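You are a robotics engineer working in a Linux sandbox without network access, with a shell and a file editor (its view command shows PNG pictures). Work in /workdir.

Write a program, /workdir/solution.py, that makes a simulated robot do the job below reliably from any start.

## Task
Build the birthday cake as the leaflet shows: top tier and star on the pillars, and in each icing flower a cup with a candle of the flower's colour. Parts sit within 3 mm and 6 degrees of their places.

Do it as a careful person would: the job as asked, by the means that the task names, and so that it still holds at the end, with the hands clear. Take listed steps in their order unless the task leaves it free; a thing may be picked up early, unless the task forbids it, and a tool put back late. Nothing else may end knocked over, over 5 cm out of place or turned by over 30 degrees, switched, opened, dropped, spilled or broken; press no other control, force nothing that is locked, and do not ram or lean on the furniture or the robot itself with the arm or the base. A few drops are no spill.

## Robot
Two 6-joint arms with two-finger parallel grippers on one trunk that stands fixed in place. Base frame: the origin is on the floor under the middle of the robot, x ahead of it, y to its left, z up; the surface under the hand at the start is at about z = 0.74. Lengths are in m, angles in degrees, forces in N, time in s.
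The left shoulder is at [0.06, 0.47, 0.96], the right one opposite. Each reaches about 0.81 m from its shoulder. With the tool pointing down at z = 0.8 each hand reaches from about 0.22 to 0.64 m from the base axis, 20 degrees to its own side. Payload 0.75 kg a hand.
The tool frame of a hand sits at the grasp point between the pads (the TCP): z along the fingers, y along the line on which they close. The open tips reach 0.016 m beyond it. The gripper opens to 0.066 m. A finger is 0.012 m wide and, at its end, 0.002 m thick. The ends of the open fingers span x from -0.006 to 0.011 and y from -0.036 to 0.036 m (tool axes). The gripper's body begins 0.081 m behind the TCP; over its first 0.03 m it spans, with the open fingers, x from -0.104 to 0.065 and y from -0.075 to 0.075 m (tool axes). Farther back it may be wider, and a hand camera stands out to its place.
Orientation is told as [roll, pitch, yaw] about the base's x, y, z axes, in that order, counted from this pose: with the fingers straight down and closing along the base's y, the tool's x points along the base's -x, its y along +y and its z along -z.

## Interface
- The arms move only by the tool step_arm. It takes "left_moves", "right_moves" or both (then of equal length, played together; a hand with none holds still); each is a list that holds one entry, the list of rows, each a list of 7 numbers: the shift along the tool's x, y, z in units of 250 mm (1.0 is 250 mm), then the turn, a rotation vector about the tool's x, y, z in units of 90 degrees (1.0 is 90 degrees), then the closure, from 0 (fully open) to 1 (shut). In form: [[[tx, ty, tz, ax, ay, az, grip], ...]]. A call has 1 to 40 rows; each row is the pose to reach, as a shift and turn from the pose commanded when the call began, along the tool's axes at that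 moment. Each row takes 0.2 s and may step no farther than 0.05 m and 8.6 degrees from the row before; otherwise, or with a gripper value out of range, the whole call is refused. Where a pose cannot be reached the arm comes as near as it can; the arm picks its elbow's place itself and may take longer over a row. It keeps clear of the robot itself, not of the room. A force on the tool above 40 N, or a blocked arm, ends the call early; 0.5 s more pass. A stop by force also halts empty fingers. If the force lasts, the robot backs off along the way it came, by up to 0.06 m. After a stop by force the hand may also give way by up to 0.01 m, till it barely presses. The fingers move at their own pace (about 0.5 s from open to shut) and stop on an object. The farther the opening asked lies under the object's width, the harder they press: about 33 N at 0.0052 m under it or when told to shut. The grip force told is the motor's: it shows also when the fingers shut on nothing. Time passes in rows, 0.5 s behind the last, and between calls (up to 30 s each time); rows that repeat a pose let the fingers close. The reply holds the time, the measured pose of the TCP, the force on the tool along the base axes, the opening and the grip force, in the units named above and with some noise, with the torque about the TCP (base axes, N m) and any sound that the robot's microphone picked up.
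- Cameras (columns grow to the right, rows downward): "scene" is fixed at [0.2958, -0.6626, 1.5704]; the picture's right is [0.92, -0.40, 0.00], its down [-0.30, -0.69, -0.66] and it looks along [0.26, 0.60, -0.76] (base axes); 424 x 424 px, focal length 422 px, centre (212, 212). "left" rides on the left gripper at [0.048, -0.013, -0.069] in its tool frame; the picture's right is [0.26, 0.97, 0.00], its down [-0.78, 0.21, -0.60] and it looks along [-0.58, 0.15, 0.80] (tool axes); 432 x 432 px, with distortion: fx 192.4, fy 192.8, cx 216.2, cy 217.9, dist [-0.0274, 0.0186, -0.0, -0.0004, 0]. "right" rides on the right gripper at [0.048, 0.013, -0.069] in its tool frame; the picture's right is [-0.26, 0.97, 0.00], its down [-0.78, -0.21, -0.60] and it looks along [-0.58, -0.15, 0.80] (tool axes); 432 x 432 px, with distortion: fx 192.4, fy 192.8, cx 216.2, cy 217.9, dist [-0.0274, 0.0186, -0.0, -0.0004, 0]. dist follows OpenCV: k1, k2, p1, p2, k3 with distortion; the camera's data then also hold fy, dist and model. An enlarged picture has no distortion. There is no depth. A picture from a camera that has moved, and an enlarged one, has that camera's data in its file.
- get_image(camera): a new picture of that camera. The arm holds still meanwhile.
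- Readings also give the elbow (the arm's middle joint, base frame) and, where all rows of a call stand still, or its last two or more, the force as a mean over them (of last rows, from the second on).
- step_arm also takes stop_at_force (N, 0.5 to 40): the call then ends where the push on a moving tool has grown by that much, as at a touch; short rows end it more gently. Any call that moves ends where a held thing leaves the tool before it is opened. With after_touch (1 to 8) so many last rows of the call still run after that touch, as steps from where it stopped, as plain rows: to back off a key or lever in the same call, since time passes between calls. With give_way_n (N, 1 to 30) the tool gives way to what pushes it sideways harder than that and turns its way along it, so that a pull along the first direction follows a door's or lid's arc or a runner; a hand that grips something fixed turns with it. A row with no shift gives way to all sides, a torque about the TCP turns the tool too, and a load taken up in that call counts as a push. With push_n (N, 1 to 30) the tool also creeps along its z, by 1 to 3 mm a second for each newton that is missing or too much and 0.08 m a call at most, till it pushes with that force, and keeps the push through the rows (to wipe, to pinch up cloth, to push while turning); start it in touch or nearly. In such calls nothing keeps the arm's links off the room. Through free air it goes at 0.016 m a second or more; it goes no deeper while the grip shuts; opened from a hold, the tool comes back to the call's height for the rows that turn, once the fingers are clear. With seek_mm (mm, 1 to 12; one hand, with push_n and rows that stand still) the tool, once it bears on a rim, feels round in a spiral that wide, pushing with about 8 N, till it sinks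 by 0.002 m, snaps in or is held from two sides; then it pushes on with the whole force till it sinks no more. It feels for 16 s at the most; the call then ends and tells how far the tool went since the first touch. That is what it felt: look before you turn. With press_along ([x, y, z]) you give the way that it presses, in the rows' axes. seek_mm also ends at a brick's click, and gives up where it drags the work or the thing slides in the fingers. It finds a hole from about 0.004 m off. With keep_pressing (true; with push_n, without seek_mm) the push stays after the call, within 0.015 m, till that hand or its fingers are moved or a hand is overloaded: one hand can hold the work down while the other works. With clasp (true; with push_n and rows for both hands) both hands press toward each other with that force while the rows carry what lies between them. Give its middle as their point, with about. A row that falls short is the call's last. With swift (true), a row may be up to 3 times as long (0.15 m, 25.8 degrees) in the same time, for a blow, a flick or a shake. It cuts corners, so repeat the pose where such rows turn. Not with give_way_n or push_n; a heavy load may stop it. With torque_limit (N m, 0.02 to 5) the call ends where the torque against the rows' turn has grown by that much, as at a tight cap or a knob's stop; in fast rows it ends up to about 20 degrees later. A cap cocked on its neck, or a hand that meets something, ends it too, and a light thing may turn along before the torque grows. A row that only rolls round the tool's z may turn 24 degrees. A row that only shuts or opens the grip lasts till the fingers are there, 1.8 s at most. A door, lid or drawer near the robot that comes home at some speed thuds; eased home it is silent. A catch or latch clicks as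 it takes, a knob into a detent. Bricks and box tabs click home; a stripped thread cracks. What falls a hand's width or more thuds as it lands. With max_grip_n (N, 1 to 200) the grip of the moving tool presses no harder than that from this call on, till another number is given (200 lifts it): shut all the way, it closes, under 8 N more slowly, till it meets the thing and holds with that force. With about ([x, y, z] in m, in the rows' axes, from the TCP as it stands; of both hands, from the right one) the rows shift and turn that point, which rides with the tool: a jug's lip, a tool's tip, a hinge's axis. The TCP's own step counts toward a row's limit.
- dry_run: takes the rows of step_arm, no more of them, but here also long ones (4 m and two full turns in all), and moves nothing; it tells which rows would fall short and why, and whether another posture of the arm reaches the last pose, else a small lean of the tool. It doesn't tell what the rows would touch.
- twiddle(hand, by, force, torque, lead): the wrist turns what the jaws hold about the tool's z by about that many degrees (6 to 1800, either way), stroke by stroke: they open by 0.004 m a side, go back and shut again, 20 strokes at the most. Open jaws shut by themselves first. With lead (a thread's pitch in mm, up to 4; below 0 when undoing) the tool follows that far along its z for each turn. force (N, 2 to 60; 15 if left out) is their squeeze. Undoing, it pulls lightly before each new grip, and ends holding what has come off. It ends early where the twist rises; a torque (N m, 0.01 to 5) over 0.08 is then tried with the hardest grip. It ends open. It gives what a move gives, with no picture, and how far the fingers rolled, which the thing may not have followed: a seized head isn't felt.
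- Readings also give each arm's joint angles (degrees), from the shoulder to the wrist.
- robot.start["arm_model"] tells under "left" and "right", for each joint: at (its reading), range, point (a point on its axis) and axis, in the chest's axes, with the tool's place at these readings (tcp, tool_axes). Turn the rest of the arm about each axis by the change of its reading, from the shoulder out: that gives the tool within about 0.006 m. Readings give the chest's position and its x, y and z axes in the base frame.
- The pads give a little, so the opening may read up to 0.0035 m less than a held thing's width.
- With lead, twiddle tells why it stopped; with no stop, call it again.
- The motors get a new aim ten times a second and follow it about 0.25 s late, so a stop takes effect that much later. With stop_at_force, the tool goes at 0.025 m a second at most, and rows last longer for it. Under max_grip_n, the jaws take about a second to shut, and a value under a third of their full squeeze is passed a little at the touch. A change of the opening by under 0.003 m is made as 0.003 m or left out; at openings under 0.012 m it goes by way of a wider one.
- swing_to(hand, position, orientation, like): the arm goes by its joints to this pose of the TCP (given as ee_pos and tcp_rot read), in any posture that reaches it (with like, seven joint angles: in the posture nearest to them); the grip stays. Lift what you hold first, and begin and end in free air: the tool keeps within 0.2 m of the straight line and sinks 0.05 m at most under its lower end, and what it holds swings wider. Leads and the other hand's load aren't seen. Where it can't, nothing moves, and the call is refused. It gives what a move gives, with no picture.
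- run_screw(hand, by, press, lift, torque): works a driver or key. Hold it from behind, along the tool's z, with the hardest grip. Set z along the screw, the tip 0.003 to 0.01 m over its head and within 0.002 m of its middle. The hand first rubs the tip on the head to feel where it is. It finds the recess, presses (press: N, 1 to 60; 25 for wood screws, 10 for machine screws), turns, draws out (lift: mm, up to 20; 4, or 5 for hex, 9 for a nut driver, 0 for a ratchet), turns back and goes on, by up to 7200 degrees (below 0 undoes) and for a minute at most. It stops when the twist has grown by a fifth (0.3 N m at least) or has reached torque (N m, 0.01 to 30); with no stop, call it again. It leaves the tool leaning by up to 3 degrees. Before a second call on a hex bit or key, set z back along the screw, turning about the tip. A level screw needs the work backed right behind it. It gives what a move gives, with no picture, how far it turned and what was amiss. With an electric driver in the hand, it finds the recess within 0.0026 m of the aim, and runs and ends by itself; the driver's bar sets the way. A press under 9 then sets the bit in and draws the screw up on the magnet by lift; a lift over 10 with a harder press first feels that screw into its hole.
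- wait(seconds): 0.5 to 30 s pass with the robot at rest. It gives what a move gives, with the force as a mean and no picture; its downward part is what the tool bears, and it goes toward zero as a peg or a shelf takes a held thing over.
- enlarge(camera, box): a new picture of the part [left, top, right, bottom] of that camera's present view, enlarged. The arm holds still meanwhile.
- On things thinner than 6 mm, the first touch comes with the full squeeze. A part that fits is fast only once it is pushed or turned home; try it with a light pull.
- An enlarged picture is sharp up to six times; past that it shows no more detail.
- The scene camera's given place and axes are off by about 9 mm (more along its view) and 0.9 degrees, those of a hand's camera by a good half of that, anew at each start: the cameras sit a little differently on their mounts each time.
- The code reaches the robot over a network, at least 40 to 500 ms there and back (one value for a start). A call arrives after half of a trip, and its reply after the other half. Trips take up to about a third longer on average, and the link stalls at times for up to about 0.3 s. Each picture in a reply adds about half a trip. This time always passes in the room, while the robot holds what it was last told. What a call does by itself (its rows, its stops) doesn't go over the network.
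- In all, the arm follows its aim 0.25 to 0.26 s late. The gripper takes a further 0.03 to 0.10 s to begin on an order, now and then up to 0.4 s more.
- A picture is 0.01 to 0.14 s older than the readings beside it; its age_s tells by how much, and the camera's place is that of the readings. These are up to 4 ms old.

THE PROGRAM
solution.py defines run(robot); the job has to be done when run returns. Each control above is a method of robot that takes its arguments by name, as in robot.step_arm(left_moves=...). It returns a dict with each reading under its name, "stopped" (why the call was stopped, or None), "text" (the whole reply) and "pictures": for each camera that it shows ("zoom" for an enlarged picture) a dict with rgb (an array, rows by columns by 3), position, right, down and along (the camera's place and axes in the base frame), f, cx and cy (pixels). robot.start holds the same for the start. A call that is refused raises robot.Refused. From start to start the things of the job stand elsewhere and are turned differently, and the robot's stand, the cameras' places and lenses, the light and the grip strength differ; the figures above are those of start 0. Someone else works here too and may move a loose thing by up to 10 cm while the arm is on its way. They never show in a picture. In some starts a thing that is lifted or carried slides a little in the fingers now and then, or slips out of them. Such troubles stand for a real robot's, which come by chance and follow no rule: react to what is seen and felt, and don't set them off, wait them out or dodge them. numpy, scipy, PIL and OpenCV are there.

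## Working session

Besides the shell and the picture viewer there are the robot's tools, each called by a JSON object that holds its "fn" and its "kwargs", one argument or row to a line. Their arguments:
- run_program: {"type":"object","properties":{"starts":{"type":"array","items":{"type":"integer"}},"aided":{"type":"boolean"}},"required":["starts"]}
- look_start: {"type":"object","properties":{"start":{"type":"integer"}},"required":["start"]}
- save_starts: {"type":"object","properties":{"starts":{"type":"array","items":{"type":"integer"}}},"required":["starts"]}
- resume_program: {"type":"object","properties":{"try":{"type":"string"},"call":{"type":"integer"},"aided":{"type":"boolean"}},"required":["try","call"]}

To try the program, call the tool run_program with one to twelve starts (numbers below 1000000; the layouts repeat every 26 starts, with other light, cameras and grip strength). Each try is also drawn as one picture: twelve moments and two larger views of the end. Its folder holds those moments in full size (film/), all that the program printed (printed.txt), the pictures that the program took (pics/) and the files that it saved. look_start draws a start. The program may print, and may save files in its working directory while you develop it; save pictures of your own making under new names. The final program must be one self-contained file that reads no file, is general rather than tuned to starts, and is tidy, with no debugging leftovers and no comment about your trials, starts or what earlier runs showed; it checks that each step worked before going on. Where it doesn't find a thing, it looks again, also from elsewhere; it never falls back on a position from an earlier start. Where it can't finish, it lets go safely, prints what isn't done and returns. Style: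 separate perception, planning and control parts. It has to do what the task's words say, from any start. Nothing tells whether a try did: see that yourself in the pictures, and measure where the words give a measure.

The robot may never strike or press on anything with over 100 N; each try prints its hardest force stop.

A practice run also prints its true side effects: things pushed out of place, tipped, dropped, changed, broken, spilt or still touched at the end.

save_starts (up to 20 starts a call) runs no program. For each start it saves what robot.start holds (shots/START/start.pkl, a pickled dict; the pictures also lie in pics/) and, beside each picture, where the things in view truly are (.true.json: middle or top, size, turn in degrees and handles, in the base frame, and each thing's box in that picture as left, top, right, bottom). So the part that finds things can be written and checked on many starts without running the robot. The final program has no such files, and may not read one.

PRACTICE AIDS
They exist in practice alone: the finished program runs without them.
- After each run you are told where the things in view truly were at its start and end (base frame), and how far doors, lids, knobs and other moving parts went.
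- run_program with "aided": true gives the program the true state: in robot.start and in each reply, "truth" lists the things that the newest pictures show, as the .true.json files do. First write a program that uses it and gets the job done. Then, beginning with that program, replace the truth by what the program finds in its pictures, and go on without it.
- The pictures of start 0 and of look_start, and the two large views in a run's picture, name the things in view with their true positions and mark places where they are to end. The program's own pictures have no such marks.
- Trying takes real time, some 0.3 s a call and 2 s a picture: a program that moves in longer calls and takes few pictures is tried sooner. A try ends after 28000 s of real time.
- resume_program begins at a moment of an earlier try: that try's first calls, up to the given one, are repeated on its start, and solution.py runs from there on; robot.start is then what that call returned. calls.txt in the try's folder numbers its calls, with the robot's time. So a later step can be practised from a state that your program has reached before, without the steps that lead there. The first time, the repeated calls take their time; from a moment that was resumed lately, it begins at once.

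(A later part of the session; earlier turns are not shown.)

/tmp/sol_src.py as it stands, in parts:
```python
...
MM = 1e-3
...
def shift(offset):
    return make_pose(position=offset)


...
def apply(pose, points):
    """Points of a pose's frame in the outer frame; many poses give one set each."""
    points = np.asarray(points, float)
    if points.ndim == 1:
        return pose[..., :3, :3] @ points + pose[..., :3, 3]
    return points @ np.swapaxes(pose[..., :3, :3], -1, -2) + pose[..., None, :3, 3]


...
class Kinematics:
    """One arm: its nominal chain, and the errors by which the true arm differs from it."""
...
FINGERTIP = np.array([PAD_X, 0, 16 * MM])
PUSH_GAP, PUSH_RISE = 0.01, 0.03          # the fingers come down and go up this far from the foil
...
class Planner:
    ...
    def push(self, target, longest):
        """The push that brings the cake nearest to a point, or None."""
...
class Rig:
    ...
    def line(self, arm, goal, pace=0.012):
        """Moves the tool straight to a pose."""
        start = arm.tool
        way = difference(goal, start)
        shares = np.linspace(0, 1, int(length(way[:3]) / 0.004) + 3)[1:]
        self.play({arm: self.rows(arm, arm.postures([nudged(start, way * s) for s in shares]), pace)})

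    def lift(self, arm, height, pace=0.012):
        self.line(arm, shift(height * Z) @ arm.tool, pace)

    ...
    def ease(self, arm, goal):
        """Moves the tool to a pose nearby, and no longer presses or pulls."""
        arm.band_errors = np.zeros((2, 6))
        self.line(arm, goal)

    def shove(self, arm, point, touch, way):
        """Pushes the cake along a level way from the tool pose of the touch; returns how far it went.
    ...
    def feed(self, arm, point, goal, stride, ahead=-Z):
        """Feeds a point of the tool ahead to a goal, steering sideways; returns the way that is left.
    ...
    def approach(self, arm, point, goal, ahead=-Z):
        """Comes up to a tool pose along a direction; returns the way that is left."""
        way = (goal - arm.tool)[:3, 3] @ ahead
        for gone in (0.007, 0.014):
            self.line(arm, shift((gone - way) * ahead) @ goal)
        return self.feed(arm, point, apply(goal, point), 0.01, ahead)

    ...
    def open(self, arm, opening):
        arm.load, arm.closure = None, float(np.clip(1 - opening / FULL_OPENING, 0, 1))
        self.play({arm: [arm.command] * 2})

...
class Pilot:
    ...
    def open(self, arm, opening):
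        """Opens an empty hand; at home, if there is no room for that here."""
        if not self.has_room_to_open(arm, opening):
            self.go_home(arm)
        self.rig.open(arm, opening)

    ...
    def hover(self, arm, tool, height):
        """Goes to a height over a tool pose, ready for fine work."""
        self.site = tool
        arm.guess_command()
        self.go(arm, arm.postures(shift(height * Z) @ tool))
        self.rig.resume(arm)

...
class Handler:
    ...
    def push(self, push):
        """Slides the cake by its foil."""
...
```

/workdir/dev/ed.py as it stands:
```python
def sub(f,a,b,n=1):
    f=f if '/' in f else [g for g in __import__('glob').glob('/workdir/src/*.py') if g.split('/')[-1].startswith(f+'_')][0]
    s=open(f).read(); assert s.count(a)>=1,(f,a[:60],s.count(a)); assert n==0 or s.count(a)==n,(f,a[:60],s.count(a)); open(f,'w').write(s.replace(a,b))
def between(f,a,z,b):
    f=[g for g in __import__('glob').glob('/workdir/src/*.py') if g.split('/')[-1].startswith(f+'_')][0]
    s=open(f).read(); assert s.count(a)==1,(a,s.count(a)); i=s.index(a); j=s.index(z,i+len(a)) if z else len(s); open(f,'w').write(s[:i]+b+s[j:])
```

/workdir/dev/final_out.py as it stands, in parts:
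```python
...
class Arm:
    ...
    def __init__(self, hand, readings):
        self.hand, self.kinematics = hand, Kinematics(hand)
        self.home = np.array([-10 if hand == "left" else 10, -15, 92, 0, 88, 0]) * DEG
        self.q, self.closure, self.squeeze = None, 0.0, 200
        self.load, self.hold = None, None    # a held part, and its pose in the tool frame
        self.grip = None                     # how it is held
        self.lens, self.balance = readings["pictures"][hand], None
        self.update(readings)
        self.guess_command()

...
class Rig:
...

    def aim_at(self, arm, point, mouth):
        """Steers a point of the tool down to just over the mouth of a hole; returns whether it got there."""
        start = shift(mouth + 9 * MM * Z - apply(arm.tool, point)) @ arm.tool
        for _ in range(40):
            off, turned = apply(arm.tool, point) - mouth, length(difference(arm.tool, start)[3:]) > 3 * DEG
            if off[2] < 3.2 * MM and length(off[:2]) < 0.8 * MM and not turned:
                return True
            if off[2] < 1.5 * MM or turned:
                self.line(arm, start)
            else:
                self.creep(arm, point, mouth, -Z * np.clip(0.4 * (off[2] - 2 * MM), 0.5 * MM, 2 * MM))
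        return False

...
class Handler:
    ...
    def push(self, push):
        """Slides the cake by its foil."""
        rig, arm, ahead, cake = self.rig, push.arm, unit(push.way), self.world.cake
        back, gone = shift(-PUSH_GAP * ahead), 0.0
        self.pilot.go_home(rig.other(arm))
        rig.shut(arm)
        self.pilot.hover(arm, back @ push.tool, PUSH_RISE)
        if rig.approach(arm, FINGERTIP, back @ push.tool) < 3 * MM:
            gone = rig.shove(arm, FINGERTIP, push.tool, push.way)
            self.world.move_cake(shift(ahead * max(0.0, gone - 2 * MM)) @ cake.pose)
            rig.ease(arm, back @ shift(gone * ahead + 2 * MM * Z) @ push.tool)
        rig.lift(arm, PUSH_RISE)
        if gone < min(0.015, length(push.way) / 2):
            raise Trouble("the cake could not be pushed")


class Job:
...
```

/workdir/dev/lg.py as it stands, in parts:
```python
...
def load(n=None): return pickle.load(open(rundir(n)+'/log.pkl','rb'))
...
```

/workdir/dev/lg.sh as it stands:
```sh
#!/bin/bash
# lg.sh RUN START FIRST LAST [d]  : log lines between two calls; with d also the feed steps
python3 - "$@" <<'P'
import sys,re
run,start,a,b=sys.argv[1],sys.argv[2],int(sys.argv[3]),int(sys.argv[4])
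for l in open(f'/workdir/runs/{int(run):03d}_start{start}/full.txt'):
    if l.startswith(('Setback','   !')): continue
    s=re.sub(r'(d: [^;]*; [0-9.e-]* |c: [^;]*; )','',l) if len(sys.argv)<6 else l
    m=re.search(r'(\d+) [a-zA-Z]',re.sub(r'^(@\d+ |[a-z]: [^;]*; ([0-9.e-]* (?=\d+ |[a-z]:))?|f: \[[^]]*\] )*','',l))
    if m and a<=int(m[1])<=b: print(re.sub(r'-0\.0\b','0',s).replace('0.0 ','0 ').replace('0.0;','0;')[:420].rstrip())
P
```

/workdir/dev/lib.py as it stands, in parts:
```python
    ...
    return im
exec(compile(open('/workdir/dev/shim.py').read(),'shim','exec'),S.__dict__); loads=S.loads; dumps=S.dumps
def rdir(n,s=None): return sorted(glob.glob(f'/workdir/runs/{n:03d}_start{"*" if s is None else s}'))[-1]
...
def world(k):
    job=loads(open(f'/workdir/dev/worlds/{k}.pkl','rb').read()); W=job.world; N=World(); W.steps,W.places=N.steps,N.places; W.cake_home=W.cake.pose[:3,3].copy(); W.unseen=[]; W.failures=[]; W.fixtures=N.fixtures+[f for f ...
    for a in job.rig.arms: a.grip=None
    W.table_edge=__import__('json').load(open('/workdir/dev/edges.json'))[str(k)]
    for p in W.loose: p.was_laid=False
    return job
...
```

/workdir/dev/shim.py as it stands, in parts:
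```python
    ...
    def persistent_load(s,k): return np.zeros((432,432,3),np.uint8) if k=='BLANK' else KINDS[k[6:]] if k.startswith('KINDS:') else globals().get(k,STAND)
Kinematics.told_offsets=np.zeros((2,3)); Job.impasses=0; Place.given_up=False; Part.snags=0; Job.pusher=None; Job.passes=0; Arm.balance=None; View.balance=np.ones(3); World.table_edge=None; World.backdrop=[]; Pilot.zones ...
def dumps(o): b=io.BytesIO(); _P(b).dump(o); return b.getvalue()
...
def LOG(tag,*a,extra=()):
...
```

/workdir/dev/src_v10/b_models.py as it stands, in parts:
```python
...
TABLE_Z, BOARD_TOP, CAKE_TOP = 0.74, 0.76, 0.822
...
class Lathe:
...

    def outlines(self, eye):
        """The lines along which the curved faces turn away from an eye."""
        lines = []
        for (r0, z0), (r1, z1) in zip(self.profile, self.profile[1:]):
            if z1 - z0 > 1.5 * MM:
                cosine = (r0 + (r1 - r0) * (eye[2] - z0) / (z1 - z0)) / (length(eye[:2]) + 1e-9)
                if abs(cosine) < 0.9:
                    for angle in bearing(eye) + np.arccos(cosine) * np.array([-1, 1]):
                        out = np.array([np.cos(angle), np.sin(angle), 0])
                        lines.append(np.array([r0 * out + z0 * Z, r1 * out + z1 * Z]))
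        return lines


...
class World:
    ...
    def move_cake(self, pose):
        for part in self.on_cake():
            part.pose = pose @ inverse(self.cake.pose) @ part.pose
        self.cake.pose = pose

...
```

```bash
cd /workdir; dev/lg.sh 51 162 1310 1400 d | cut -c1-600; echo; dev/lg.sh 45 2019 1565 1601 d | cut -c1-600
```

```text
c: 1.3 1.0 6.8; c: -0.2 0.4 4.0; c: -0.5 0.1 2.6; d: -1.3 -0.1 12.7; 0.14 d: -0.5 0.1 7.1; 0 d: -0.2 -0.4 2.6; 0 d: 1.0 0.1 0.6; 0 1312 in -0.44 1.0 0.1 -0.4 / 0 -0.3 0.4;
1319 measure [0.88/219] 1.0 0 -0.2 / 0.1 0.1 0; [0.88/59] 0 -0.1 0 / 0 0 0.1; [0.90/174] 0.4 -0.2 0 / 0 0 0;
1319 sits 0.5 0.2 -0.2; 0.17 0
1334 fit plate [0.91/759]
1334 sits 0 1.1 -0.1; 0.20 0.10
1334 fit tier [0.93/738]
1334 sits 0.7 0.4 0; 0.14 0
1334 fit star [0.81/650]
1334 sits 0.3 0.9 0.1; 4.03 -1.14
1334 fit pink candle [0.84/324]
1334 sits -0.2 -0.3 -0.4; 0.36 0
1334 fit pink candle [0.79/237]
1334 sits -0.2 -0.5 0.4; 7.58 0
1334 fit blue candle [0.77/137]
1334 sits -0.8 -0.3 -0.6; 0.80 0
1334 fit blue candle [0.81/148]
1334 sits 0.3 0.3 -0.2; 0.20 0
1334 fit yellow candle [0.89/496]
1334 sits 0.4 0.6 -0.4; 0.20 0
1334 fit yellow candle [0.86/301]
1334 sits 0.4 0.4 -0.7; 0.04235 0
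1346 fit pink candle [0.92/557]
1346 sits 0 -0.7 -0.1; 7.43 0
1346 SETBACK the pink candle does not sit right
@1346 1346 TRANSFER right candle 349.3 -78.7 856.9; pink candle 348.9 -81.9 824.8; 1.07 0
1352 confirm [0.68/33] -0.1 1.3 0.5 / 0.9 0.5 -0.5;
d: 0.3 -0.8 15.1; 0 d: 0.2 -1.2 8.1; 0 d: -1.0 -0.6 3.2; 0 d: -1.0 -1.1 0.7; 0 d: -0.1 0.7 0.5; 0.48 1360 gripped candle 0.7 0.9 0.6 / -0.2 0.3 -0.1; 0.0043
u: 0 0.3 3.6; 0 u: -0.1 -0.3 6.6; 0.60 u: 0.3 -0.3 10; 0.88 u: -0.7 0.3 13.9; 1.49 u: -0.4 0.3 17.8; 0.95 1372 measure [0.90/130] 0 0 0.1 / 0 -0.1 0; [0.91/101] 0.3 0.3 -0.2 / 0 0 -0.1; [0.87/184] 0.3 1.0 -0.3 / -0.2 -0.1 0;
1372 slid -0.2 0.7 0.2 / 0.2 0 0; doubt 0.33
1376 measure [0.91/142] 0.1 0 -0.1 / 0 -0.1 0; [0.84/93] -0.2 0.1 0.1 / 0 0 0; [0.86/185] -0.2 0.1 0.2 / 0 -0.1 0;
1376 slid -0.1 -0.4 -0.3 / -0.1 -0.3 0; doubt 0.29
1376 aligned -0.1 -0.6 -1.4 / -0.2 -0.2 0.1;
c: -0.1 -0.6 7.6; c: -0.3 -0.9 5.1; c: -0.9 -0.1 4.4; c: 0.3 -0.1 3.4; c: 1.2 0.6 3.8; c: 0.7 0.5 2.8; c: 0.1 -0.4 1.5; d: 0.2 -0.1 10.9; 0 d: -0.7 -0.4 6.9; 0 d: -0.7 -0.3 2.7; 0 d: -0.8 -0.4 1.0; 0 d: 0.4 -0.5 0.1; 0 1387 in -0.90 0.4 -0.5 -0.9 / -0.4 -0.1 0.3;
1394 measure [0.91/179] 0.8 -0.3 -0.3 / 0 0.1 0; [0.90/102] 0.2 -0.1 -0.1 / 0 0 0; [0.87/196] 0.4 -0.5 -0.1 / -0.1 -0.2 0;
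1394 sits 0.4 0.2 -0.1; 0.06917 0

1573 fit pink candle [0.41/507]
1573 fit pink candle [0.92/273]
1573 sits 0.1 0.3 -0.1; 0.0641 0
1573 fit blue candle [0.89/454]
1573 sits 0.5 0 -0.4; 0.12 0
1573 fit blue candle [0.78/270]
1573 sits -0.2 -0.4 -0.1; 0.15 0
1573 fit yellow candle [0.92/483]
1573 sits 0.3 0.5 -0.3; 0.08291 0
1573 fit yellow candle [0.54/529]
1585 fit pink candle [0.38/586]
1587 measure [0.41/273] 1.0 0.5 1.5 / -0.1 -2.5 0; [0.47/115] 0.4 0.1 -0.2 / 0 0 0.1; [0.39/241] 1.3 0.3 0.1 / -0.3 1.2 0;
1593 measure [0.30/254] 1.6 0.4 0.5 / 5.1 -0.6 0; [0.45/74] -0.2 0.2 -0.1 / 0 0 0; [0.61/179] -0.3 0.2 0.1 / 0.1 1.0 0;
1600 measure [0.52/285] 0.7 0.8 3.8 / -1.2 -0.1 0; [0.49/110] 0.2 -0.2 0.1 / 0 0 0; [0.46/241] -0.4 0.7 0.6 / 0.1 -0.9 0;
1600 sits -0.3 -1.0 3.9; 1.19 0
1600 SETBACK a candle is not seen in its place
```

```bash
cd /workdir; dev/lg.sh 51 177 735 772 d | cut -c1-500; cat dev/verdict.py | head -60
```

```text
738 measure [0.80/183] -0.2 0.1 0.7 / 0.2 0 0.1; [0.85/111] 0.5 -0.6 -1.7 / 0 0 0;
738 slid 1.1 -3.0 0 / -0.3 2.1 0; doubt 0.25
745 measure [0.83/122] 0 -0.1 -0.1 / 0.7 -0.3 0; [0.88/147] -0.1 0.6 0.4 / 0 0 -0.1;
745 slid 0.1 1.4 1.1 / 2.1 -0.9 0.1; doubt 0.44
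749 measure [0.80/171] -0.1 -0.2 -0.3 / -1.6 0.4 0.1; [0.86/126] 0.1 -0.2 0 / 0 0 0;
749 slid -0.5 -1.6 -0.7 / -2.1 1.2 0; doubt 0.39
754 measure [0.69/258] 0.1 0 0 / -0.2 0 0.1; [0.77/190] 0.1 -0.1 -0.2 / 0 0 0;
754 slid 0.3 -0.4 2.6 / -2.4 0.9 0.3; doubt 0.097
754 aligned -1.9 -0.9 -2.0 / -2.6 1.4 0.2;
c: -2.3 -1.6 7.0; c: 0.3 0 7.4; c: 0.7 -0.5 4.0; c: -0.1 -0.3 1.3; d: -0.2 0 12.8; 0 d: 0 0.6 9.7; 0 d: 0.3 0.6 4.5; 0 d: -0.1 0 1.7; 0 d: -0.1 0.1 0.5; 0.13 762 in -0.50 0.2 0.7 -0.5 / -2.1 1.2 0.4;
769 measure [0.82/188] 0.6 -0.8 -1.1 / -0.7 -0.9 0.1; [0.80/56] 0.1 -0.5 -0.3 / 0 0 -0.2;
769 sits 0.6 -0.1 -0.8; 1.05 0
@769 769 TRANSFER right plate 472.1 -319.1 774.3; plate 409.8 -81.7 870; 0.15 0
from lib import *
def verdict(d):
    r=rec(d)
    if not r['start'].get('truth'): return
    log=r['log']; last=max(i for i,l in enumerate(log) if l['name']=='step_arm' and l['args'].get('left_moves',l['args'].get('right_moves'))[0][-1][6]==1.0)
    pics=[l['reply']['truth'] for l in log[last:] if l.get('reply',{}).get('pictures') and l['reply'].get('truth')]; T=[]
    for t in [t for p in pics[::-1] for t in p]:
        if not any(o['name']==t['name'] and np.linalg.norm(np.subtract(o['centre'],t['centre']))<.008 for o in T): T.append(t)
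    job=marks(r,'move')[-1]; c=[t for t in T if 'iced' in t['name']][0]; y=yaw_of(job.world.cake.pose); y+=wrap(c['yaw']*DEG-y,np.pi); P=planar(*c['centre'][:2],0,y)
    c0=[t for l in [r['start']]+[l.get('reply',{}) for l in log[:60]] for t in l.get('truth',[]) or [] if 'iced' in t['name']]
    H=dict(pillar=.8325,cup=.8215,plate=.886,tier=.8995,star=.9375,candle=.855); out={}
    for p in job.world.places:
        g=apply(P,np.r_[p.local[:2,3],H[p.name]]); C=[t for t in T if {'cup':'cup','candle':f'{p.colour} striped'}.get(p.name,p.name) in t['name'] and 'board' not in t['name']]
        t=min(C,key=lambda t:length(t['centre']-g),default=None)
        if t is None or length(t['centre']-g)>.015: out.setdefault(p.name,[]).append('?'); continue
        e=(t['centre']-g)/MM; tw=f"/{wrap(t['yaw']-y/DEG,360/p.kind.symmetry):.0f}" if p.kind.symmetry else ''
        out.setdefault(p.name,[]).append(f"{length(e[:2]):.1f}{'' if abs(e[2])<1.1 else f'z{e[2]:.1f}'}/{t['tilt']}{tw}")
    print(d.split('start')[1],' '.join(f"{k[:3]} {' '.join(v)};" for k,v in out.items()),'cake',np.round(np.subtract(c['centre'],c0[0]['centre'])[:2]/MM),round(c['yaw']-c0[0]['yaw']))
if __name__=='__main__':
    for d in sorted(glob.glob(f'/workdir/runs/{int(sys.argv[1]):03d}_*')):
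        try: verdict(d)
        except Exception as e: print(d,repr(e))
```

```bash
cd /workdir; cat > dev/e49.py <<'E'
from ed import *
sub('h','''        self.lens, self.balance = readings["pictures"][hand], None
''','''        self.lens, self.balance = readings["pictures"][hand], None
        self.shortfall = None                # how far the fingertips end above where they are reckoned to be
''')
sub('h','''    def aim_at(self, arm, point, mouth):
''','''    def feel_table(self, arm, point, tool):
        """Feels for the table under a tool pose; returns how far a point of the tool sank below its reckoned top."""
        deepest = 8 * MM
        self.approach(arm, point, tool)
        left = self.feed(arm, point, np.r_[apply(tool, point)[:2], TABLE_Z - deepest], 2 * MM)
        LOG('felt', arm.hand, float((left - deepest) / MM))
        self.ease(arm, shift(4 * MM * Z) @ tool)
        return max(0.0, deepest - left)

    def aim_at(self, arm, point, mouth):
''')
between('j','''        self.pilot.hover(arm, back @ push.tool, PUSH_RISE)
''','''        rig.lift(arm, PUSH_RISE)
        if gone <''','''        self.pilot.hover(arm, back @ push.tool, PUSH_RISE)
        if arm.shortfall is None:
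            arm.shortfall = rig.feel_table(arm, FINGERTIP, back @ push.tool)
            rig.line(arm, shift(PUSH_RISE * Z) @ back @ push.tool)
        touch = shift(-arm.shortfall * Z) @ push.tool
        if rig.approach(arm, FINGERTIP, back @ touch) < 3 * MM:
            gone = rig.shove(arm, FINGERTIP, touch, push.way)
            self.world.move_cake(shift(ahead * max(0.0, gone - 2 * MM)) @ cake.pose)
            rig.ease(arm, back @ shift(gone * ahead + 2 * MM * Z) @ touch)
''')
sub('c','def outlines','def outlines',0) if False else None
sub('/workdir/dev/shim.py','Kinematics.told_offsets=','Arm.shortfall=None; Kinematics.told_offsets=')
E
cd dev; python3 e49.py; cd ..; grep -n "FOIL_TOP" src/*; grep -n "def outlines" -A12 src/*.py | head -60; sed -n 1,330p src/b_models.py
```

```text
src/b_models.py:8:FOIL_RADIUS, FOIL_TOP = 0.105, 0.752
src/b_models.py:65:    def outlines(self, eye):
src/b_models.py-66-        """The lines along which the curved faces turn away from an eye."""
src/b_models.py-67-        lines = []
src/b_models.py-68-        for (r0, z0), (r1, z1) in zip(self.profile, self.profile[1:]):
src/b_models.py-69-            if z1 - z0 > 1.5 * MM:
src/b_models.py-70-                cosine = (r0 + (r1 - r0) * (eye[2] - z0) / (z1 - z0)) / (length(eye[:2]) + 1e-9)
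src/b_models.py-71-                if abs(cosine) < 0.9:
src/b_models.py-72-                    for angle in bearing(eye) + np.arccos(cosine) * np.array([-1, 1]):
src/b_models.py-73-                        out = np.array([np.cos(angle), np.sin(angle), 0])
src/b_models.py-74-                        lines.append(np.array([r0 * out + z0 * Z, r1 * out + z1 * Z]))
src/b_models.py-75-        return lines
src/b_models.py-76-
src/b_models.py-77-
--
src/b_models.py:96:    def outlines(self, eye):
src/b_models.py-97-        return []
src/b_models.py-98-
src/b_models.py-99-
src/b_models.py-100-class Shape:
src/b_models.py-101-    """Solids that make up a thing, and the curves that show on it as edges in a picture."""
src/b_models.py-102-
src/b_models.py-103-    def __init__(self, solids, spacing, marks=(), marks_only=False):
src/b_models.py-104-        self.solids, self.spacing, self.marks_only = solids, spacing * MM, marks_only
src/b_models.py-105-        curves = list(marks) + [c for s in solids for c in s.curves if not marks_only]
src/b_models.py-106-        self.fixed_edges = [sampled(c, self.spacing) for c in curves]
src/b_models.py-107-        self.corners = np.vstack([s.corners for s in solids])
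src/b_models.py-108-        self.centre = (self.corners.min(0) + self.corners.max(0)) / 2


# ======================================================================================
# Models of the things (dimensions are written in millimetres)
# ======================================================================================

TABLE_Z, BOARD_TOP, CAKE_TOP = 0.74, 0.76, 0.822
FOIL_RADIUS, FOIL_TOP = 0.105, 0.752
FLOWER_COLOURS = ("pink", "blue", "yellow") * 2
FLOWERS = apply(turn(Z, np.arange(6) * 60 * DEG), 66 * MM * X)
PILLAR_HOLES = np.array([[26, 26, 0], [-26, 26, 0], [-26, -26, 0], [26, -26, 0]]) * MM


class Section:
    """Signed distance to a plane polygon, from a table."""

    def __init__(self, polygon):
        self.cell = max(0.1 * MM, np.ptp(polygon, axis=0).max() / 700)
        self.low, self.high = polygon.min(0) - 15 * MM, polygon.max(0) + 15 * MM
        mask = np.zeros(((self.high - self.low) / self.cell).astype(int)[::-1] + 2, np.uint8)
        cv2.fillPoly(mask, [np.rint((polygon - self.low) / self.cell).astype(np.int32)], 1)
        outside, inside = (cv2.distanceTransform(m, cv2.DIST_L2, 5) for m in (1 - mask, mask))
        self.table = (outside - np.maximum(inside - 1, 0)) * self.cell

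    def __call__(self, a, b):
        a_in, b_in = np.clip(a, self.low[0], self.high[0]), np.clip(b, self.low[1], self.high[1])
        cells = [((v - low) / self.cell + 0.5).astype(int) for v, low in zip((a_in, b_in), self.low)]
        return self.table[cells[1], cells[0]] + np.hypot(a - a_in, b - b_in)


def sampled(curve, spacing):
    """Evenly spaced points of a polyline, with its direction at each."""
    run = np.r_[0, np.cumsum(length(np.diff(curve, axis=0)))]
    count = max(1, int(round(run[-1] / spacing)))
    at = (np.arange(count) + 0.5) * run[-1] / count
    piece = np.searchsorted(run, at) - 1
    along = unit(curve[piece + 1] - curve[piece])
    return curve[piece] + along * (at - run[piece])[:, None], along


def circle(radius, centre=(0.0, 0.0, 0.0)):
    return apply(turn(Z, np.linspace(0, 2 * np.pi, 73)), radius * X) + centre


def rosette(lobes, distance, radius, phase=0.0):
    """Closed outline of a ring of overlapping discs."""
    angle = np.linspace(0, 2 * np.pi, lobes * 12 + 1)
    off = wrap(angle, 2 * np.pi / lobes)
    reach = distance * np.cos(off) + np.sqrt(radius ** 2 - (distance * np.sin(off)) ** 2)
    return apply(turn(Z, angle + phase), X) * reach[:, None]


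class Lathe:
    """A solid of revolution about z. Profile rows: radius, height, and 1 where an edge shows."""

    def __init__(self, profile):
        self.profile = np.array(profile, float)[:, :2] * MM
        self.curves = [circle(r, z * Z) for (r, z), row in zip(self.profile, profile) if row[2]]
        self.section = Section(np.vstack([self.profile, self.profile[::-1] * [-1, 1]]))
        self.corners = np.vstack([circle(r, z * Z)[::3] for r, z in self.profile])

    def distance(self, points):
        return self.section(np.hypot(points[..., 0], points[..., 1]), points[..., 2])

    def outlines(self, eye):
        """The lines along which the curved faces turn away from an eye."""
        lines = []
        for (r0, z0), (r1, z1) in zip(self.profile, self.profile[1:]):
            if z1 - z0 > 1.5 * MM:
                cosine = (r0 + (r1 - r0) * (eye[2] - z0) / (z1 - z0)) / (length(eye[:2]) + 1e-9)
                if abs(cosine) < 0.9:
                    for angle in bearing(eye) + np.arccos(cosine) * np.array([-1, 1]):
                        out = np.array([np.cos(angle), np.sin(angle), 0])
                        lines.append(np.array([r0 * out + z0 * Z, r1 * out + z1 * Z]))
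        return lines


class Prism:
    """A polygon in the xy plane of a frame, drawn out along its z from low to high."""

    def __init__(self, polygon, low, high, frame=np.eye(4)):
        polygon, self.low, self.high = np.array(polygon, float) * MM, low * MM, high * MM
        self.section, self.inward = Section(polygon), inverse(frame)
        ring = np.c_[np.vstack([polygon, polygon[:1]]), np.zeros(len(polygon) + 1)]
        faces = [apply(frame, ring + z * Z) for z in (self.low, self.high)]
        self.curves = faces + ([np.array(p) for p in zip(*faces)][1:] if len(polygon) < 12 else [])
        self.corners = np.vstack(faces)

    def distance(self, points):
        p = apply(self.inward, points)
        across = self.section(p[..., 0], p[..., 1])
        along = np.maximum(self.low - p[..., 2], p[..., 2] - self.high)
        return (np.hypot(np.maximum(across, 0), np.maximum(along, 0))
                + np.minimum(np.maximum(across, along), 0))

    def outlines(self, eye):
        return []


class Shape:
    """Solids that make up a thing, and the curves that show on it as edges in a picture."""

    def __init__(self, solids, spacing, marks=(), marks_only=False):
        self.solids, self.spacing, self.marks_only = solids, spacing * MM, marks_only
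        curves = list(marks) + [c for s in solids for c in s.curves if not marks_only]
        self.fixed_edges = [sampled(c, self.spacing) for c in curves]
        self.corners = np.vstack([s.corners for s in solids])
        self.centre = (self.corners.min(0) + self.corners.max(0)) / 2
        self.radius = length(self.corners - self.centre).max()

    def distance(self, points):
        return np.min([s.distance(points) for s in self.solids], axis=0)

    def core(self):
        """Balls that fill the shape along its z axis: their centres and radii."""
        low, high = self.corners[:, 2].min(), self.corners[:, 2].max()
        centres = np.outer(np.linspace(low, high, int((high - low) / 0.008) + 2), Z)
        return centres, np.maximum(-self.distance(centres), 0)

    def edges(self, eye):
        """Points on the edges and their directions, for an eye given in the shape's frame."""
        lines = [] if self.marks_only else [l for s in self.solids for l in s.outlines(eye)]
        edges = self.fixed_edges + [sampled(l, self.spacing / 1.5) for l in lines]
        return np.vstack([e[0] for e in edges]), np.vstack([e[1] for e in edges])


UPRIGHT = turn(X, np.pi / 2)    # a prism's polygon in the xz plane

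# A part's origin is the point of its axis that comes to lie on the surface that bears it.
CAKE = Shape(
    [Lathe([(0, -82, 0), (105, -82, 0), (105, -70, 0), (92, -70, 0), (92, -35, 0), (87, -33, 0),
            (87, 4, 0), (81, 4, 0), (79, 0, 0), (0, 0, 0)])], 2.0,
    [rosette(6, 7.4 * MM, 5.5 * MM) + f for f in FLOWERS] + [circle(2.3 * MM, f) for f in FLOWERS]
    + [circle(4.2 * MM, h) for h in PILLAR_HOLES], marks_only=True)
ICING = Shape([Lathe([(0, -82, 0), (96, -82, 0), (96, -33, 0), (91, -31, 0), (91, 6, 0), (0, 6, 0)])], 2.0)
PILLAR = Shape([Lathe([
    (0, -36, 0), (1.5, -36, 0), (3.8, -30, 0), (3.8, 0, 0), (10, 0, 1), (10, 3, 1), (7, 6, 1), (7, 44, 0),
    (9, 47, 0), (9, 50, 1), (3.5, 50, 1), (3.5, 54, 0), (2, 57, 1), (0, 57, 0)])], 1.5)
CUP = Shape([Lathe([
    (0, -15.6, 0), (0.7, -15.4, 1), (2, -12, 0), (2, 0, 0), (6, 0, 1), (7, 1, 0), (7, 12, 0), (8, 14.5, 0),
    (8, 15, 1), (5.8, 15, 1), (3.3, 12.5, 1), (3.3, 3, 0), (0, 3, 0)])], 1.0)
CANDLE = Shape([Lathe([
    (0, 0, 0), (3, 0, 1), (3, 56, 0), (1, 60, 1), (0.4, 60, 0), (0.4, 65, 0), (0, 65, 0)])], 1.2)
PLATE = Shape(
    [Prism(rosette(16, 34.5, 14.5)[:-1, :2], 0, 3.5),
     Lathe([(0, 3.5, 0), (6, 3.5, 1), (6, 24.5, 0), (3.5, 28.5, 1), (0, 28.5, 0)])], 2.0,
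    [circle(4.5 * MM, h + 3.5 * MM * Z) for h in PILLAR_HOLES])
TIER = Shape([Lathe([
    (0, 0, 0), (29, 0, 0), (29.3, 2.2, 1), (29.3, 12, 1), (29, 12, 0), (29, 46, 1), (28.3, 46, 0), (28.6, 47.2, 0),
    (28, 48.5, 0), (26.3, 49.2, 0), (24.6, 48.5, 0), (24, 47.2, 0), (24.3, 46, 0), (2.3, 46, 1), (2.3, 30, 0),
    (0, 30, 0)])], 2.0)
STAR = Shape(
    [Prism([(r * np.sin(k * np.pi / 5), 27 + r * np.cos(k * np.pi / 5))
            for k, r in enumerate([19.7, 8.6] * 5)], -2.5, 2.5, UPRIGHT),
     Lathe([(0, -15, 0), (1, -15, 0), (2, -11, 0), (2, 19, 0), (0, 19, 0)])], 1.2)
BOARD = Shape([Prism([(-110, -140), (110, -140), (110, 140), (-110, 140)], -20, 0)], 5.0)
LEAFLET = Shape([Prism([(-96.5, 0), (96.5, 0), (0, 265)], -210, 210, UPRIGHT)], 8.0)


class Finger:
    """A tapered finger in the tool frame, with its pad in the plane y = 0 and its back at +y."""

    HEIGHTS = np.array([-71, -45, -30, -20, 0, 16]) * MM
    X_LOW = np.array([-23, -27, -20, -15.5, -6.5, 0]) * MM
    X_HIGH = np.array([23, 29, 21, 18.5, 12.5, 8.5]) * MM
    THICKNESS = np.array([32, 28, 22, 17.5, 8, 2]) * MM
    curves = ()

    def __init__(self):
        heights = np.r_[16:-9:-3, -13:-72:-5] * MM
        self.corners = np.vstack([self.section(z) for z in heights])

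    def section(self, z):
        """Points round the finger at a height."""
        low, high, thickness = self.limits(z)
        faces = [[x, y, z] for x in np.linspace(low, high, 4 if z > -0.02 else 7) for y in (0, thickness)]
        flanks = [[x, y, z] for x in (low, high) for y in np.linspace(0, thickness, int(thickness / 0.008) + 2)[1:-1]]
        return np.array(faces + flanks)

    def limits(self, z):
        return [np.interp(z, self.HEIGHTS, v) for v in (self.X_LOW, self.X_HIGH, self.THICKNESS)]

    def distance(self, points):
        x, y, z = np.moveaxis(points, -1, 0)
        low, high, thickness = self.limits(z)
        bevel = 0.45 * (x - self.X_HIGH[-1]) - 0.9 * y
        return np.max([low - x, x - high, -y, y - thickness, bevel,
                       z - self.HEIGHTS[-1], self.HEIGHTS[0] - z], axis=0)


class Box:
    curves = ()

    def __init__(self, *spans):
        self.low, self.high = np.array(spans, float).T * MM
        rulers = [np.linspace(a, b, min(12, int((b - a) / 0.016) + 2)) for a, b in zip(self.low, self.high)]
        points = np.stack(combinations(*rulers), -1)
        self.corners = points[self.distance(points) > -1e-6]

    def distance(self, points):
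        beyond = np.maximum(self.low - points, points - self.high)
        return length(np.maximum(beyond, 0)) + np.minimum(beyond.max(-1), 0)


FINGER = Shape([Finger()], 1.0)
PALM = Shape([Box((-23, 23), (-76, 76), (-97, -71)), Box((23, 66), (-26, 26), (-93, -66)),
              Box((-40, 13), (-62, 62), (-132, -97)), Box((-105, -50), (-32, 32), (-137, -95)),
              Box((-38, 38), (-38, 38), (-230, -132))], 1.0)
LINK = Shape([Box((-45, 45), (-45, 45), (-30, 330))], 1.0)
STAND = Shape([Box((-300, 171), (-640, 640), (770, 833))]
              + [Box((-10, 192), span, (831, 853)) for span in ((380, 560), (-560, -380))]
              + [Box((-10, 130), span, (838, 1000)) for span in ((400, 540), (-540, -400))], 1.0)
TABLE = Shape([Box((100, 1500), (-1200, 1200), (440, 740))], 1.0)
LOW_THINGS = Shape([Box((170, 1200), (-800, 800), (700, 860))], 1.0)    # room for all but the leaflet
BACKDROP = Shape([Box((130, 730), (-800, 800), (700, 1030))], 1.0)      # for that, behind the cake
NEAR_CAKE = Shape([Box((-170, 170), (-170, 170), (-120, 150))], 1.0)    # for a cake that has been moved
MIRROR = np.diag([1.0, -1.0, 1.0, 1.0])


class Thing:
    """Something in the room: a shape at a pose."""

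    def __init__(self, name, shape, pose):
        self.name, self.shape, self.pose = name, shape, pose

    @property
    def centre(self):
        return apply(self.pose, self.shape.centre)


ROBOT_BODY = Thing("stand", STAND, np.eye(4))


def clearance(things, points, limit=0.03):
    """Distance from each point to the nearest of the things, up to a limit; negative inside."""
    flat = points.reshape(-1, 3)
    nearest = np.full(len(flat), limit)
    low, high = flat.min(0, initial=np.inf) - limit, flat.max(0, initial=-np.inf) + limit
    for thing in things:
        centre, radius = thing.centre, thing.shape.radius
        if (centre + radius < low).any() or (centre - radius > high).any():
            continue
        near = np.flatnonzero(np.abs(flat[:, 2] - centre[2]) < radius + limit)
        near = near[np.abs(flat[near, 1] - centre[1]) < radius + limit]
        near = near[np.abs(flat[near, 0] - centre[0]) < radius + limit]
        if len(near):
            local = apply(np.linalg.inv(thing.pose), flat[near])
            nearest[near] = np.minimum(nearest[near], thing.shape.distance(local))
    return nearest.reshape(points.shape[:-1])


def is_over(boards, points):
    return clearance(boards, points * [1, 1, 0] + (BOARD_TOP - 5 * MM) * Z) < 0


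def facing_like(pose, earlier):
    """Of the two poses of a thing that looks the same after half a turn, the one that is like an earlier one."""
    if earlier is not None and abs(wrap(yaw_of(pose) - yaw_of(earlier))) > np.pi / 2:
        return pose @ turn(Z, np.pi)
    return pose


def resting(height, lean=0):
    """A part's pose over the point of a surface on which it rests."""
    return shift(height * MM * Z) @ turn(Y, lean * DEG)


FULL_OPENING = 0.066
PAD_X = 4 * MM    # the middle of the pads, beside the TCP
PADS = np.array([PAD_X, 0, 10 * MM])
SIDES = np.arange(0, 360, 10) * DEG


def finger_poses(tool, opening):
    return [tool @ side @ shift(Y * opening / 2) for side in (np.eye(4), MIRROR)]


class Grip:
    """A way to hold a part: tool poses in its frame, and the widths shut on it and open round it."""

    def __init__(self, shape, poses, width, opening, cost=0.0, sides=SIDES):
        self.shape, self.poses, self.cost, self.sides = shape, poses, cost, sides
        self.width, self.opening = width * MM, opening * MM
        self.shut = self.width - 2 * MM    # the pads give a little

    def is_met_at(self, opening, leeway=0.0):
        """Whether shut fingers at an opening hold the part; the pads give a little."""
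        least = max(self.width * (1 - leeway) - 4 * MM, 0.7 * MM)
        return least < opening < self.width * (1 + leeway) + 0.7 * MM

    def grasps(self):
        """The poses at which the pads close on the part (rows), from each of its sides (columns)."""
        fits = np.ones(len(self.poses), bool)
        for fingers in finger_poses(self.poses, self.width + 0.9 * MM):
            fits &= self.shape.distance(apply(fingers, FINGER.corners)).min(-1) > 0
            fits &= FINGER.distance(apply(np.linalg.inv(fingers), self.shape.corners)).min(-1) > 0
        return turn(Z, self.sides) @ self.poses[fits, None]


def across(*holds):
    """Tool poses that close across a part's axis; a hold is a height on it and a reach along the fingers."""
    attitudes = tool_attitude(0.0, np.arange(-180, 180, 5) * DEG)
    return np.concatenate([shift(height * MM * Z) @ attitudes @ shift(-PAD_X * X - reach * MM * Z)
                           for height, reach in holds])


def endwise(height, off_axis):
    """Tool poses that close along a part's axis, at a height and some way off the axis."""
    swing, spin = combinations(np.arange(-60, 61, 15) * DEG, [np.pi / 2, -np.pi / 2])
    return (shift(MM * (height * Z + off_axis * X)) @ tool_attitude(np.pi + swing, np.pi / 2, spin)
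            @ shift(-PAD_X * X - 13 * MM * Z))


class Kind:
    """A sort of part: its shape and look, how it is held, and how it rests."""

    def __init__(self, shape, depth, look, in_hole, stances, grips, other_grips=(), symmetry=0, squeeze=200):
        self.shape, self.look, self.squeeze = shape, look, squeeze    # look: a colour, and points of it
        self.depth = depth * MM                                       # how far it is in when it sits
        self.rise = self.depth + (0.03 if shape is CANDLE else 0.02)  # how high the hand comes and goes
        self.middle = shape.corners[:, 2].max() / 2 * Z               # of what shows when it sits
        self.tip = shape.corners[:, 2].min() * Z                      # what goes in first
        self.in_hole, self.stances = in_hole, stances                 # in a board's hole; on a surface
        self.grips = [Grip(shape, *grip) for grip in grips]
        self.other_grips = [Grip(shape, *grip) for grip in other_grips]    # only to lay it elsewhere
        self.symmetry = symmetry                                      # equal turns; 0 for a round part
        self.rolls = shape in (PILLAR, CANDLE)                        # far, once it is laid down
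```

```bash
cd /workdir; sed -n 330,513p src/b_models.py; python3 - <<'E'
import json,glob
for s in (4,23,30,49):
    T={}
    for f in glob.glob(f'/workdir/shots/{s}/**/*.true.json',recursive=True):
        d=json.load(open(f)); d=d if isinstance(d,list) else d.get('things',d)
        for t in d:
            if 'cup' in t['name'] or 'board' in t['name']: T[(t['name'],tuple(t['centre']))]=t
    print(s)
    for k,t in T.items(): print('  ',{a:b for a,b in t.items() if a not in('box',)})
E
cat dev/x12.py
```

```text
    @property
    def watched(self):
        """Points over the seated part's pose that a second camera should see while it is put in."""
        if self.in_hole is None:
            return np.array([self.shape.centre + (self.rise + 0.3 * self.shape.radius) * Z])
        return on_axis(5, 15, 30) + self.depth * Z + self.tip


def on_axis(*heights):
    return np.outer(heights, Z) * MM


KINDS = {
    "pillar": Kind(
        PILLAR, 36, ("white speck", on_axis(3, 25, 47, 50)), resting(19), [resting(10, 91)],
        [(across((22, 9), (30, 9)), 14, 26)], [(across((-14, 12)), 7.6, 16, 0.5), (across((42, 13)), 14, 26, 0.3)]),
    "cup": Kind(
        CUP, 15, ("white speck", on_axis(3, 8, 13)), resting(0), [resting(7, 86), resting(15, 180)],
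        [(across((8, 12), (9, 13.5)), 16, 24)],
        [(across((-8, 12), (-8, 13.5)), 4, 12, 0.4), (endwise(7.5, 5.5), 15, 23, 0.5),
         (endwise(7.5, 7.5), 15, 23, 1.0), (endwise(7.5, 9), 15, 23, 2.0)]),
    "plate": Kind(
        PLATE, 7, ("white", circle(43 * MM, 4 * MM * Z)[:-1:6]), None, [resting(0)],
        [(across((16, 9)), 12, 20)], symmetry=4),
    "tier": Kind(
        TIER, 25, ("pale", circle(20 * MM, 46 * MM * Z)[:-1:9]), None, [resting(0), resting(29.3, 90)],
        [(across((30, 4)), 58, 66)], squeeze=4),
    "star": Kind(
        STAR, 15, ("gold speck", on_axis(22, 27, 33)), resting(-2), [shift(2.5 * MM * Z) @ UPRIGHT],
        [(across((27, 8)), 5, 13, 0.0, SIDES[::18]),
         (turn(Z, np.pi / 2) @ across((33, 10), (33, 14.5)), 37.5, 46, 0.6, SIDES[::18])], symmetry=2),
    "candle": Kind(
        CANDLE, 12, ("{} speck", on_axis(22, 29, 36, 44, 53)), resting(-17), [resting(3, 90)],
        [(across((38, 9), (46, 9)), 6, 14), (across((32, 11), (50, 14)), 6, 14, 0.4)],
        [(across((24, 13), (51, 13)), 6, 14)]),
}


class Part(Thing):
    def __init__(self, name, pose, colour=None):
        super().__init__(name, KINDS[name].shape, pose)
        self.kind, self.colour, self.was_laid = KINDS[name], colour, False
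        self.snags = 0    # how often it would not come out of its hole

    @property
    def middle(self):
        return apply(self.pose, self.kind.middle)


class Place:
    """Where a part belongs, in the cake's frame, and the place of the part that takes it up."""

    def __init__(self, name, position, colour=None, support=None):
        self.name, self.kind, self.colour, self.support = name, KINDS[name], colour, support
        self.local, self.part, self.given_up = shift(position), None, False

    def takes(self, other):
        """Whether a part, or the part of another place, is of the sort that belongs here."""
        return (other.name, other.colour) == (self.name, self.colour)

    def __str__(self):
        return f"{self.colour} {self.name}" if self.colour else self.name


class World:
    """What is known of the table: the cake with its places, the fixtures and the loose parts."""

    def __init__(self):
        self.cake, self.cake_home = Thing("cake", CAKE, None), None
        self.table, self.table_edge = Thing("table", TABLE, np.eye(4)), None
        self.fixtures = [ROBOT_BODY]
        self.loose, self.lost = [], []
        self.failures = []    # tool poses at which some work has failed
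        self.backdrop = []    # room that may hold the leaflet, till that is found
        cups = [Place("cup", flower) for flower in FLOWERS]
        plate = Place("plate", 50 * MM * Z)
        tier = Place("tier", 53.5 * MM * Z, support=plate)
        candles = [Place("candle", flower + 3 * MM * Z, colour, cup)
                   for flower, colour, cup in zip(FLOWERS, FLOWER_COLOURS, cups)]
        self.steps = [    # the leaflet's steps, in its order
            [Place("pillar", hole) for hole in PILLAR_HOLES], cups, [plate], [tier],
            [Place("star", 99.5 * MM * Z, support=tier)], candles[0::3], candles[1::3], candles[2::3]]
        self.places = [place for step in self.steps for place in step]

    def move_cake(self, pose):
        for part in self.on_cake():
            part.pose = pose @ inverse(self.cake.pose) @ part.pose
        self.cake.pose = pose

    def known_as(self, seen):
        """The known fixture that a sighting is of, or None."""
        return next((thing for thing in self.named(seen.name) if length(thing.centre - seen.centre) < 0.15), None)

    def move_board(self, board, pose):
        pose = facing_like(pose, board.pose)
        for part in self.loose:
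            if is_over([board], part.middle):
                part.pose = pose @ inverse(board.pose) @ part.pose
        board.pose = pose

    def lose(self, parts):
        self.loose = [part for part in self.loose if part not in parts]
        self.lost += parts

    def has_room_for(self, part):
        """Whether a part can be where it was fitted, beside the things that are known."""
        return (clearance(self.loose + self.seated(), part.centre) > 2 * MM
                and clearance(self.things(), part.middle) > -1 * MM)

    def ledges(self):
        """Height and radius of the levels of the cake, as far as it is built, on which a part may have fallen."""
        built = {part.name for part in self.seated()}
        levels = [(0.057, 0.04)] * ("pillar" in built and "plate" not in built)
        levels += [(0.0535, 0.049)] * ("plate" in built) + [(0.0995, 0.029)] * ("tier" in built)
        return [(CAKE_TOP + height, radius) for height, radius in [(0.0, 0.085)] + levels]

    def cake_is_home(self):
        return length(self.cake.pose[:3, 3] - self.cake_home) < 0.03

    def seat(self, place):
        """Where a part belongs now: over the axis of the part that takes it up, if there is one."""
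        pose = self.cake.pose @ place.local
        if place.support and place.support.part:
            mouth = place.local[2, 3] - place.support.local[2, 3] + place.kind.depth
            pose[:2, 3] = apply(place.support.part.pose, mouth * Z)[:2]
        return pose

    def is_seat(self, place, pose, reach=2.5 * MM):
        """Whether a pose of a place's part is within what the task allows, with a margin."""
        symmetry = place.kind.symmetry
        off = difference(pose, self.seat(place))[:3]
        twisted = wrap(yaw_of(pose) - yaw_of(self.cake.pose), 2 * np.pi / symmetry) if symmetry else 0.0
        LOG('sits', off / MM, float(lean_of(pose) / DEG), float(twisted / DEG))
        return length(off) < reach and max(lean_of(pose), abs(twisted)) < 5.5 * DEG

    def vacate(self, place):
        """Empties a place; a part that its part bore counts as lost."""
        for above in self.places:
            if above.support is place and above.part:
                self.lost.append(above.part)
                self.vacate(above)
        place.part = None

    def give_up(self, place):
        """Leaves a place empty for good, and those that rest on it."""
        place.given_up = True
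        for above in self.places:
            if above.support is place or (place.name, above.name) == ("pillar", "plate"):
                self.give_up(above)

    def open_places(self):
        """The places to be filled in the first step that has any."""
        return first_answer([place for place in step if not (place.part or place.given_up)]
                            for step in self.steps) or []

    def around(self, without=(), cake=None):
        """Everything that may be in the way, with the cake and its parts at another pose if given."""
        change = np.eye(4) if cake is None else cake @ inverse(self.cake.pose)
        moved = [self.cake] + self.on_cake() if cake is not None else []
        return [Thing(thing.name, thing.shape, change @ thing.pose) if thing in moved else thing
                for thing in [self.table] + self.things() if thing not in without]

    def seated(self):
        return [place.part for place in self.places if place.part]

    def on_cake(self):
        return self.seated() + [part for part in self.loose if part.centre[2] > CAKE_TOP]

    def named(self, *names):
        return [thing for thing in self.things() if thing.name in names]

    def parts_for(self, place):
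        """The loose parts that belong in a place, but for those that are stuck fast."""
        return [part for part in self.loose if place.takes(part) and part.snags < 3]

    def missing(self, place):
        """How many of the parts that belong in places like this one are not known."""
        empty = [other for other in self.places if not other.part]
        return sum(map(place.takes, empty)) - sum(map(place.takes, self.loose))

    def things(self):
        cake = [] if self.cake.pose is None else [self.cake]
        return self.fixtures + cake + self.seated() + self.loose
4
   {'name': 'candle cup', 'centre': [0.346, 0.255, 0.755], 'size': [0.016, 0.016, 0.03], 'yaw': -125.0, 'tilt': 180, 'foot_top_z': [0.74, 0.77]}
   {'name': 'candle cup', 'centre': [0.378, 0.044, 0.747], 'size': [0.016, 0.016, 0.03], 'yaw': 135.0, 'tilt': 86, 'foot_top_z': [0.736, 0.757]}
   {'name': 'candle cup', 'centre': [0.712, 0.262, 0.747], 'size': [0.016, 0.016, 0.03], 'yaw': -25.0, 'tilt': 86, 'foot_top_z': [0.736, 0.757]}
   {'name': 'candle cup', 'centre': [0.509, 0.33, 0.747], 'size': [0.016, 0.016, 0.03], 'yaw': 20.0, 'tilt': 86, 'foot_top_z': [0.736, 0.757]}
23
   {'name': 'candle cup', 'centre': [0.685, 0.367, 0.747], 'size': [0.016, 0.016, 0.03], 'yaw': 163.0, 'tilt': 86, 'foot_top_z': [0.736, 0.757]}
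   {'name': 'candle cup', 'centre': [0.437, 0.407, 0.747], 'size': [0.016, 0.016, 0.03], 'yaw': 107.0, 'tilt': 86, 'foot_top_z': [0.736, 0.757]}
   {'name': 'candle cup', 'centre': [0.366, 0.263, 0.747], 'size': [0.016, 0.016, 0.03], 'yaw': -130.0, 'tilt': 86, 'foot_top_z': [0.736, 0.757]}
   {'name': 'candle cup', 'centre': [0.479, 0.282, 0.76], 'size': [0.016, 0.016, 0.03], 'yaw': -95.0, 'tilt': 0, 'foot_top_z': [0.745, 0.775]}
30
49
def main(robot):
    r=pickle.load(open(f'/workdir/runs/033_start49/rec.pkl','rb')); job=loads([m for m in r['marks'] if m[1]=='move' and m[0]==368][-1][2]); job.rig.robot=robot; setjob(job)
    rig,w=job.rig,job.world; places=w.open_places(); tr=job.plan(lambda p:p.next_move(places)); arm,part,grip=tr.arm,tr.part,tr.grip
    def cup():
        rig.picture(arm); t=min((t for t in robot.truth if 'cup' in t['name']),key=lambda t:length(t['centre']-part.centre)); return t['centre'],t['tilt'],t['yaw']
    def F(): return next(l['reply']['left_force'] for l in robot.log[::-1] if 'left_force' in l['reply'])
    rig.open(arm,grip.opening)
    for how in HOWS:
      try:
        job.pilot.hover(arm,on_its_rest(part)@tr.grasp,part.kind.rise); job.scout.confirm(arm,part); goal=part.pose@tr.grasp
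        rig.approach(arm,PADS,goal); f0=F(); rig.shut(arm,how[0]); print('\n#',how,(difference(arm.tool,goal)[:3]/MM).round(1),arm.opening,cup()); start=arm.tool; c=part.centre
        for k in range(how[2]):
            s=(-1)**k; up=(arm.tool-start)[2,3]+(2*MM if arm.held_down<6*MM else 0)
            six=np.r_[0,0,up,0,0,0]+{'':np.zeros(6),'twist':np.r_[0,0,0,0,0,s*25*DEG],'side':np.r_[[X,Y,-X,-Y][k%4]*2*MM,0,0,0],'rock':np.r_[0,0,0,[X,Y,-X,-Y][k%4]*4*DEG]}[how[1]]
            rig.line(arm,nudged(start,six,c))
            if k%3==2: print('#  ',(difference(arm.tool,start)[:3]/MM).round(1),round(arm.held_down/MM,1),arm.opening,cup())
            if (arm.tool-start)[2,3]>18*MM: print('#OUT?',cup()); break
        rig.ease(arm,goal)
      except Trouble as e: print('#',e); rig.resume(arm)
      rig.open(arm,grip.opening); rig.lift(arm,part.kind.rise); print('# after',cup())
run=dev(main)
```

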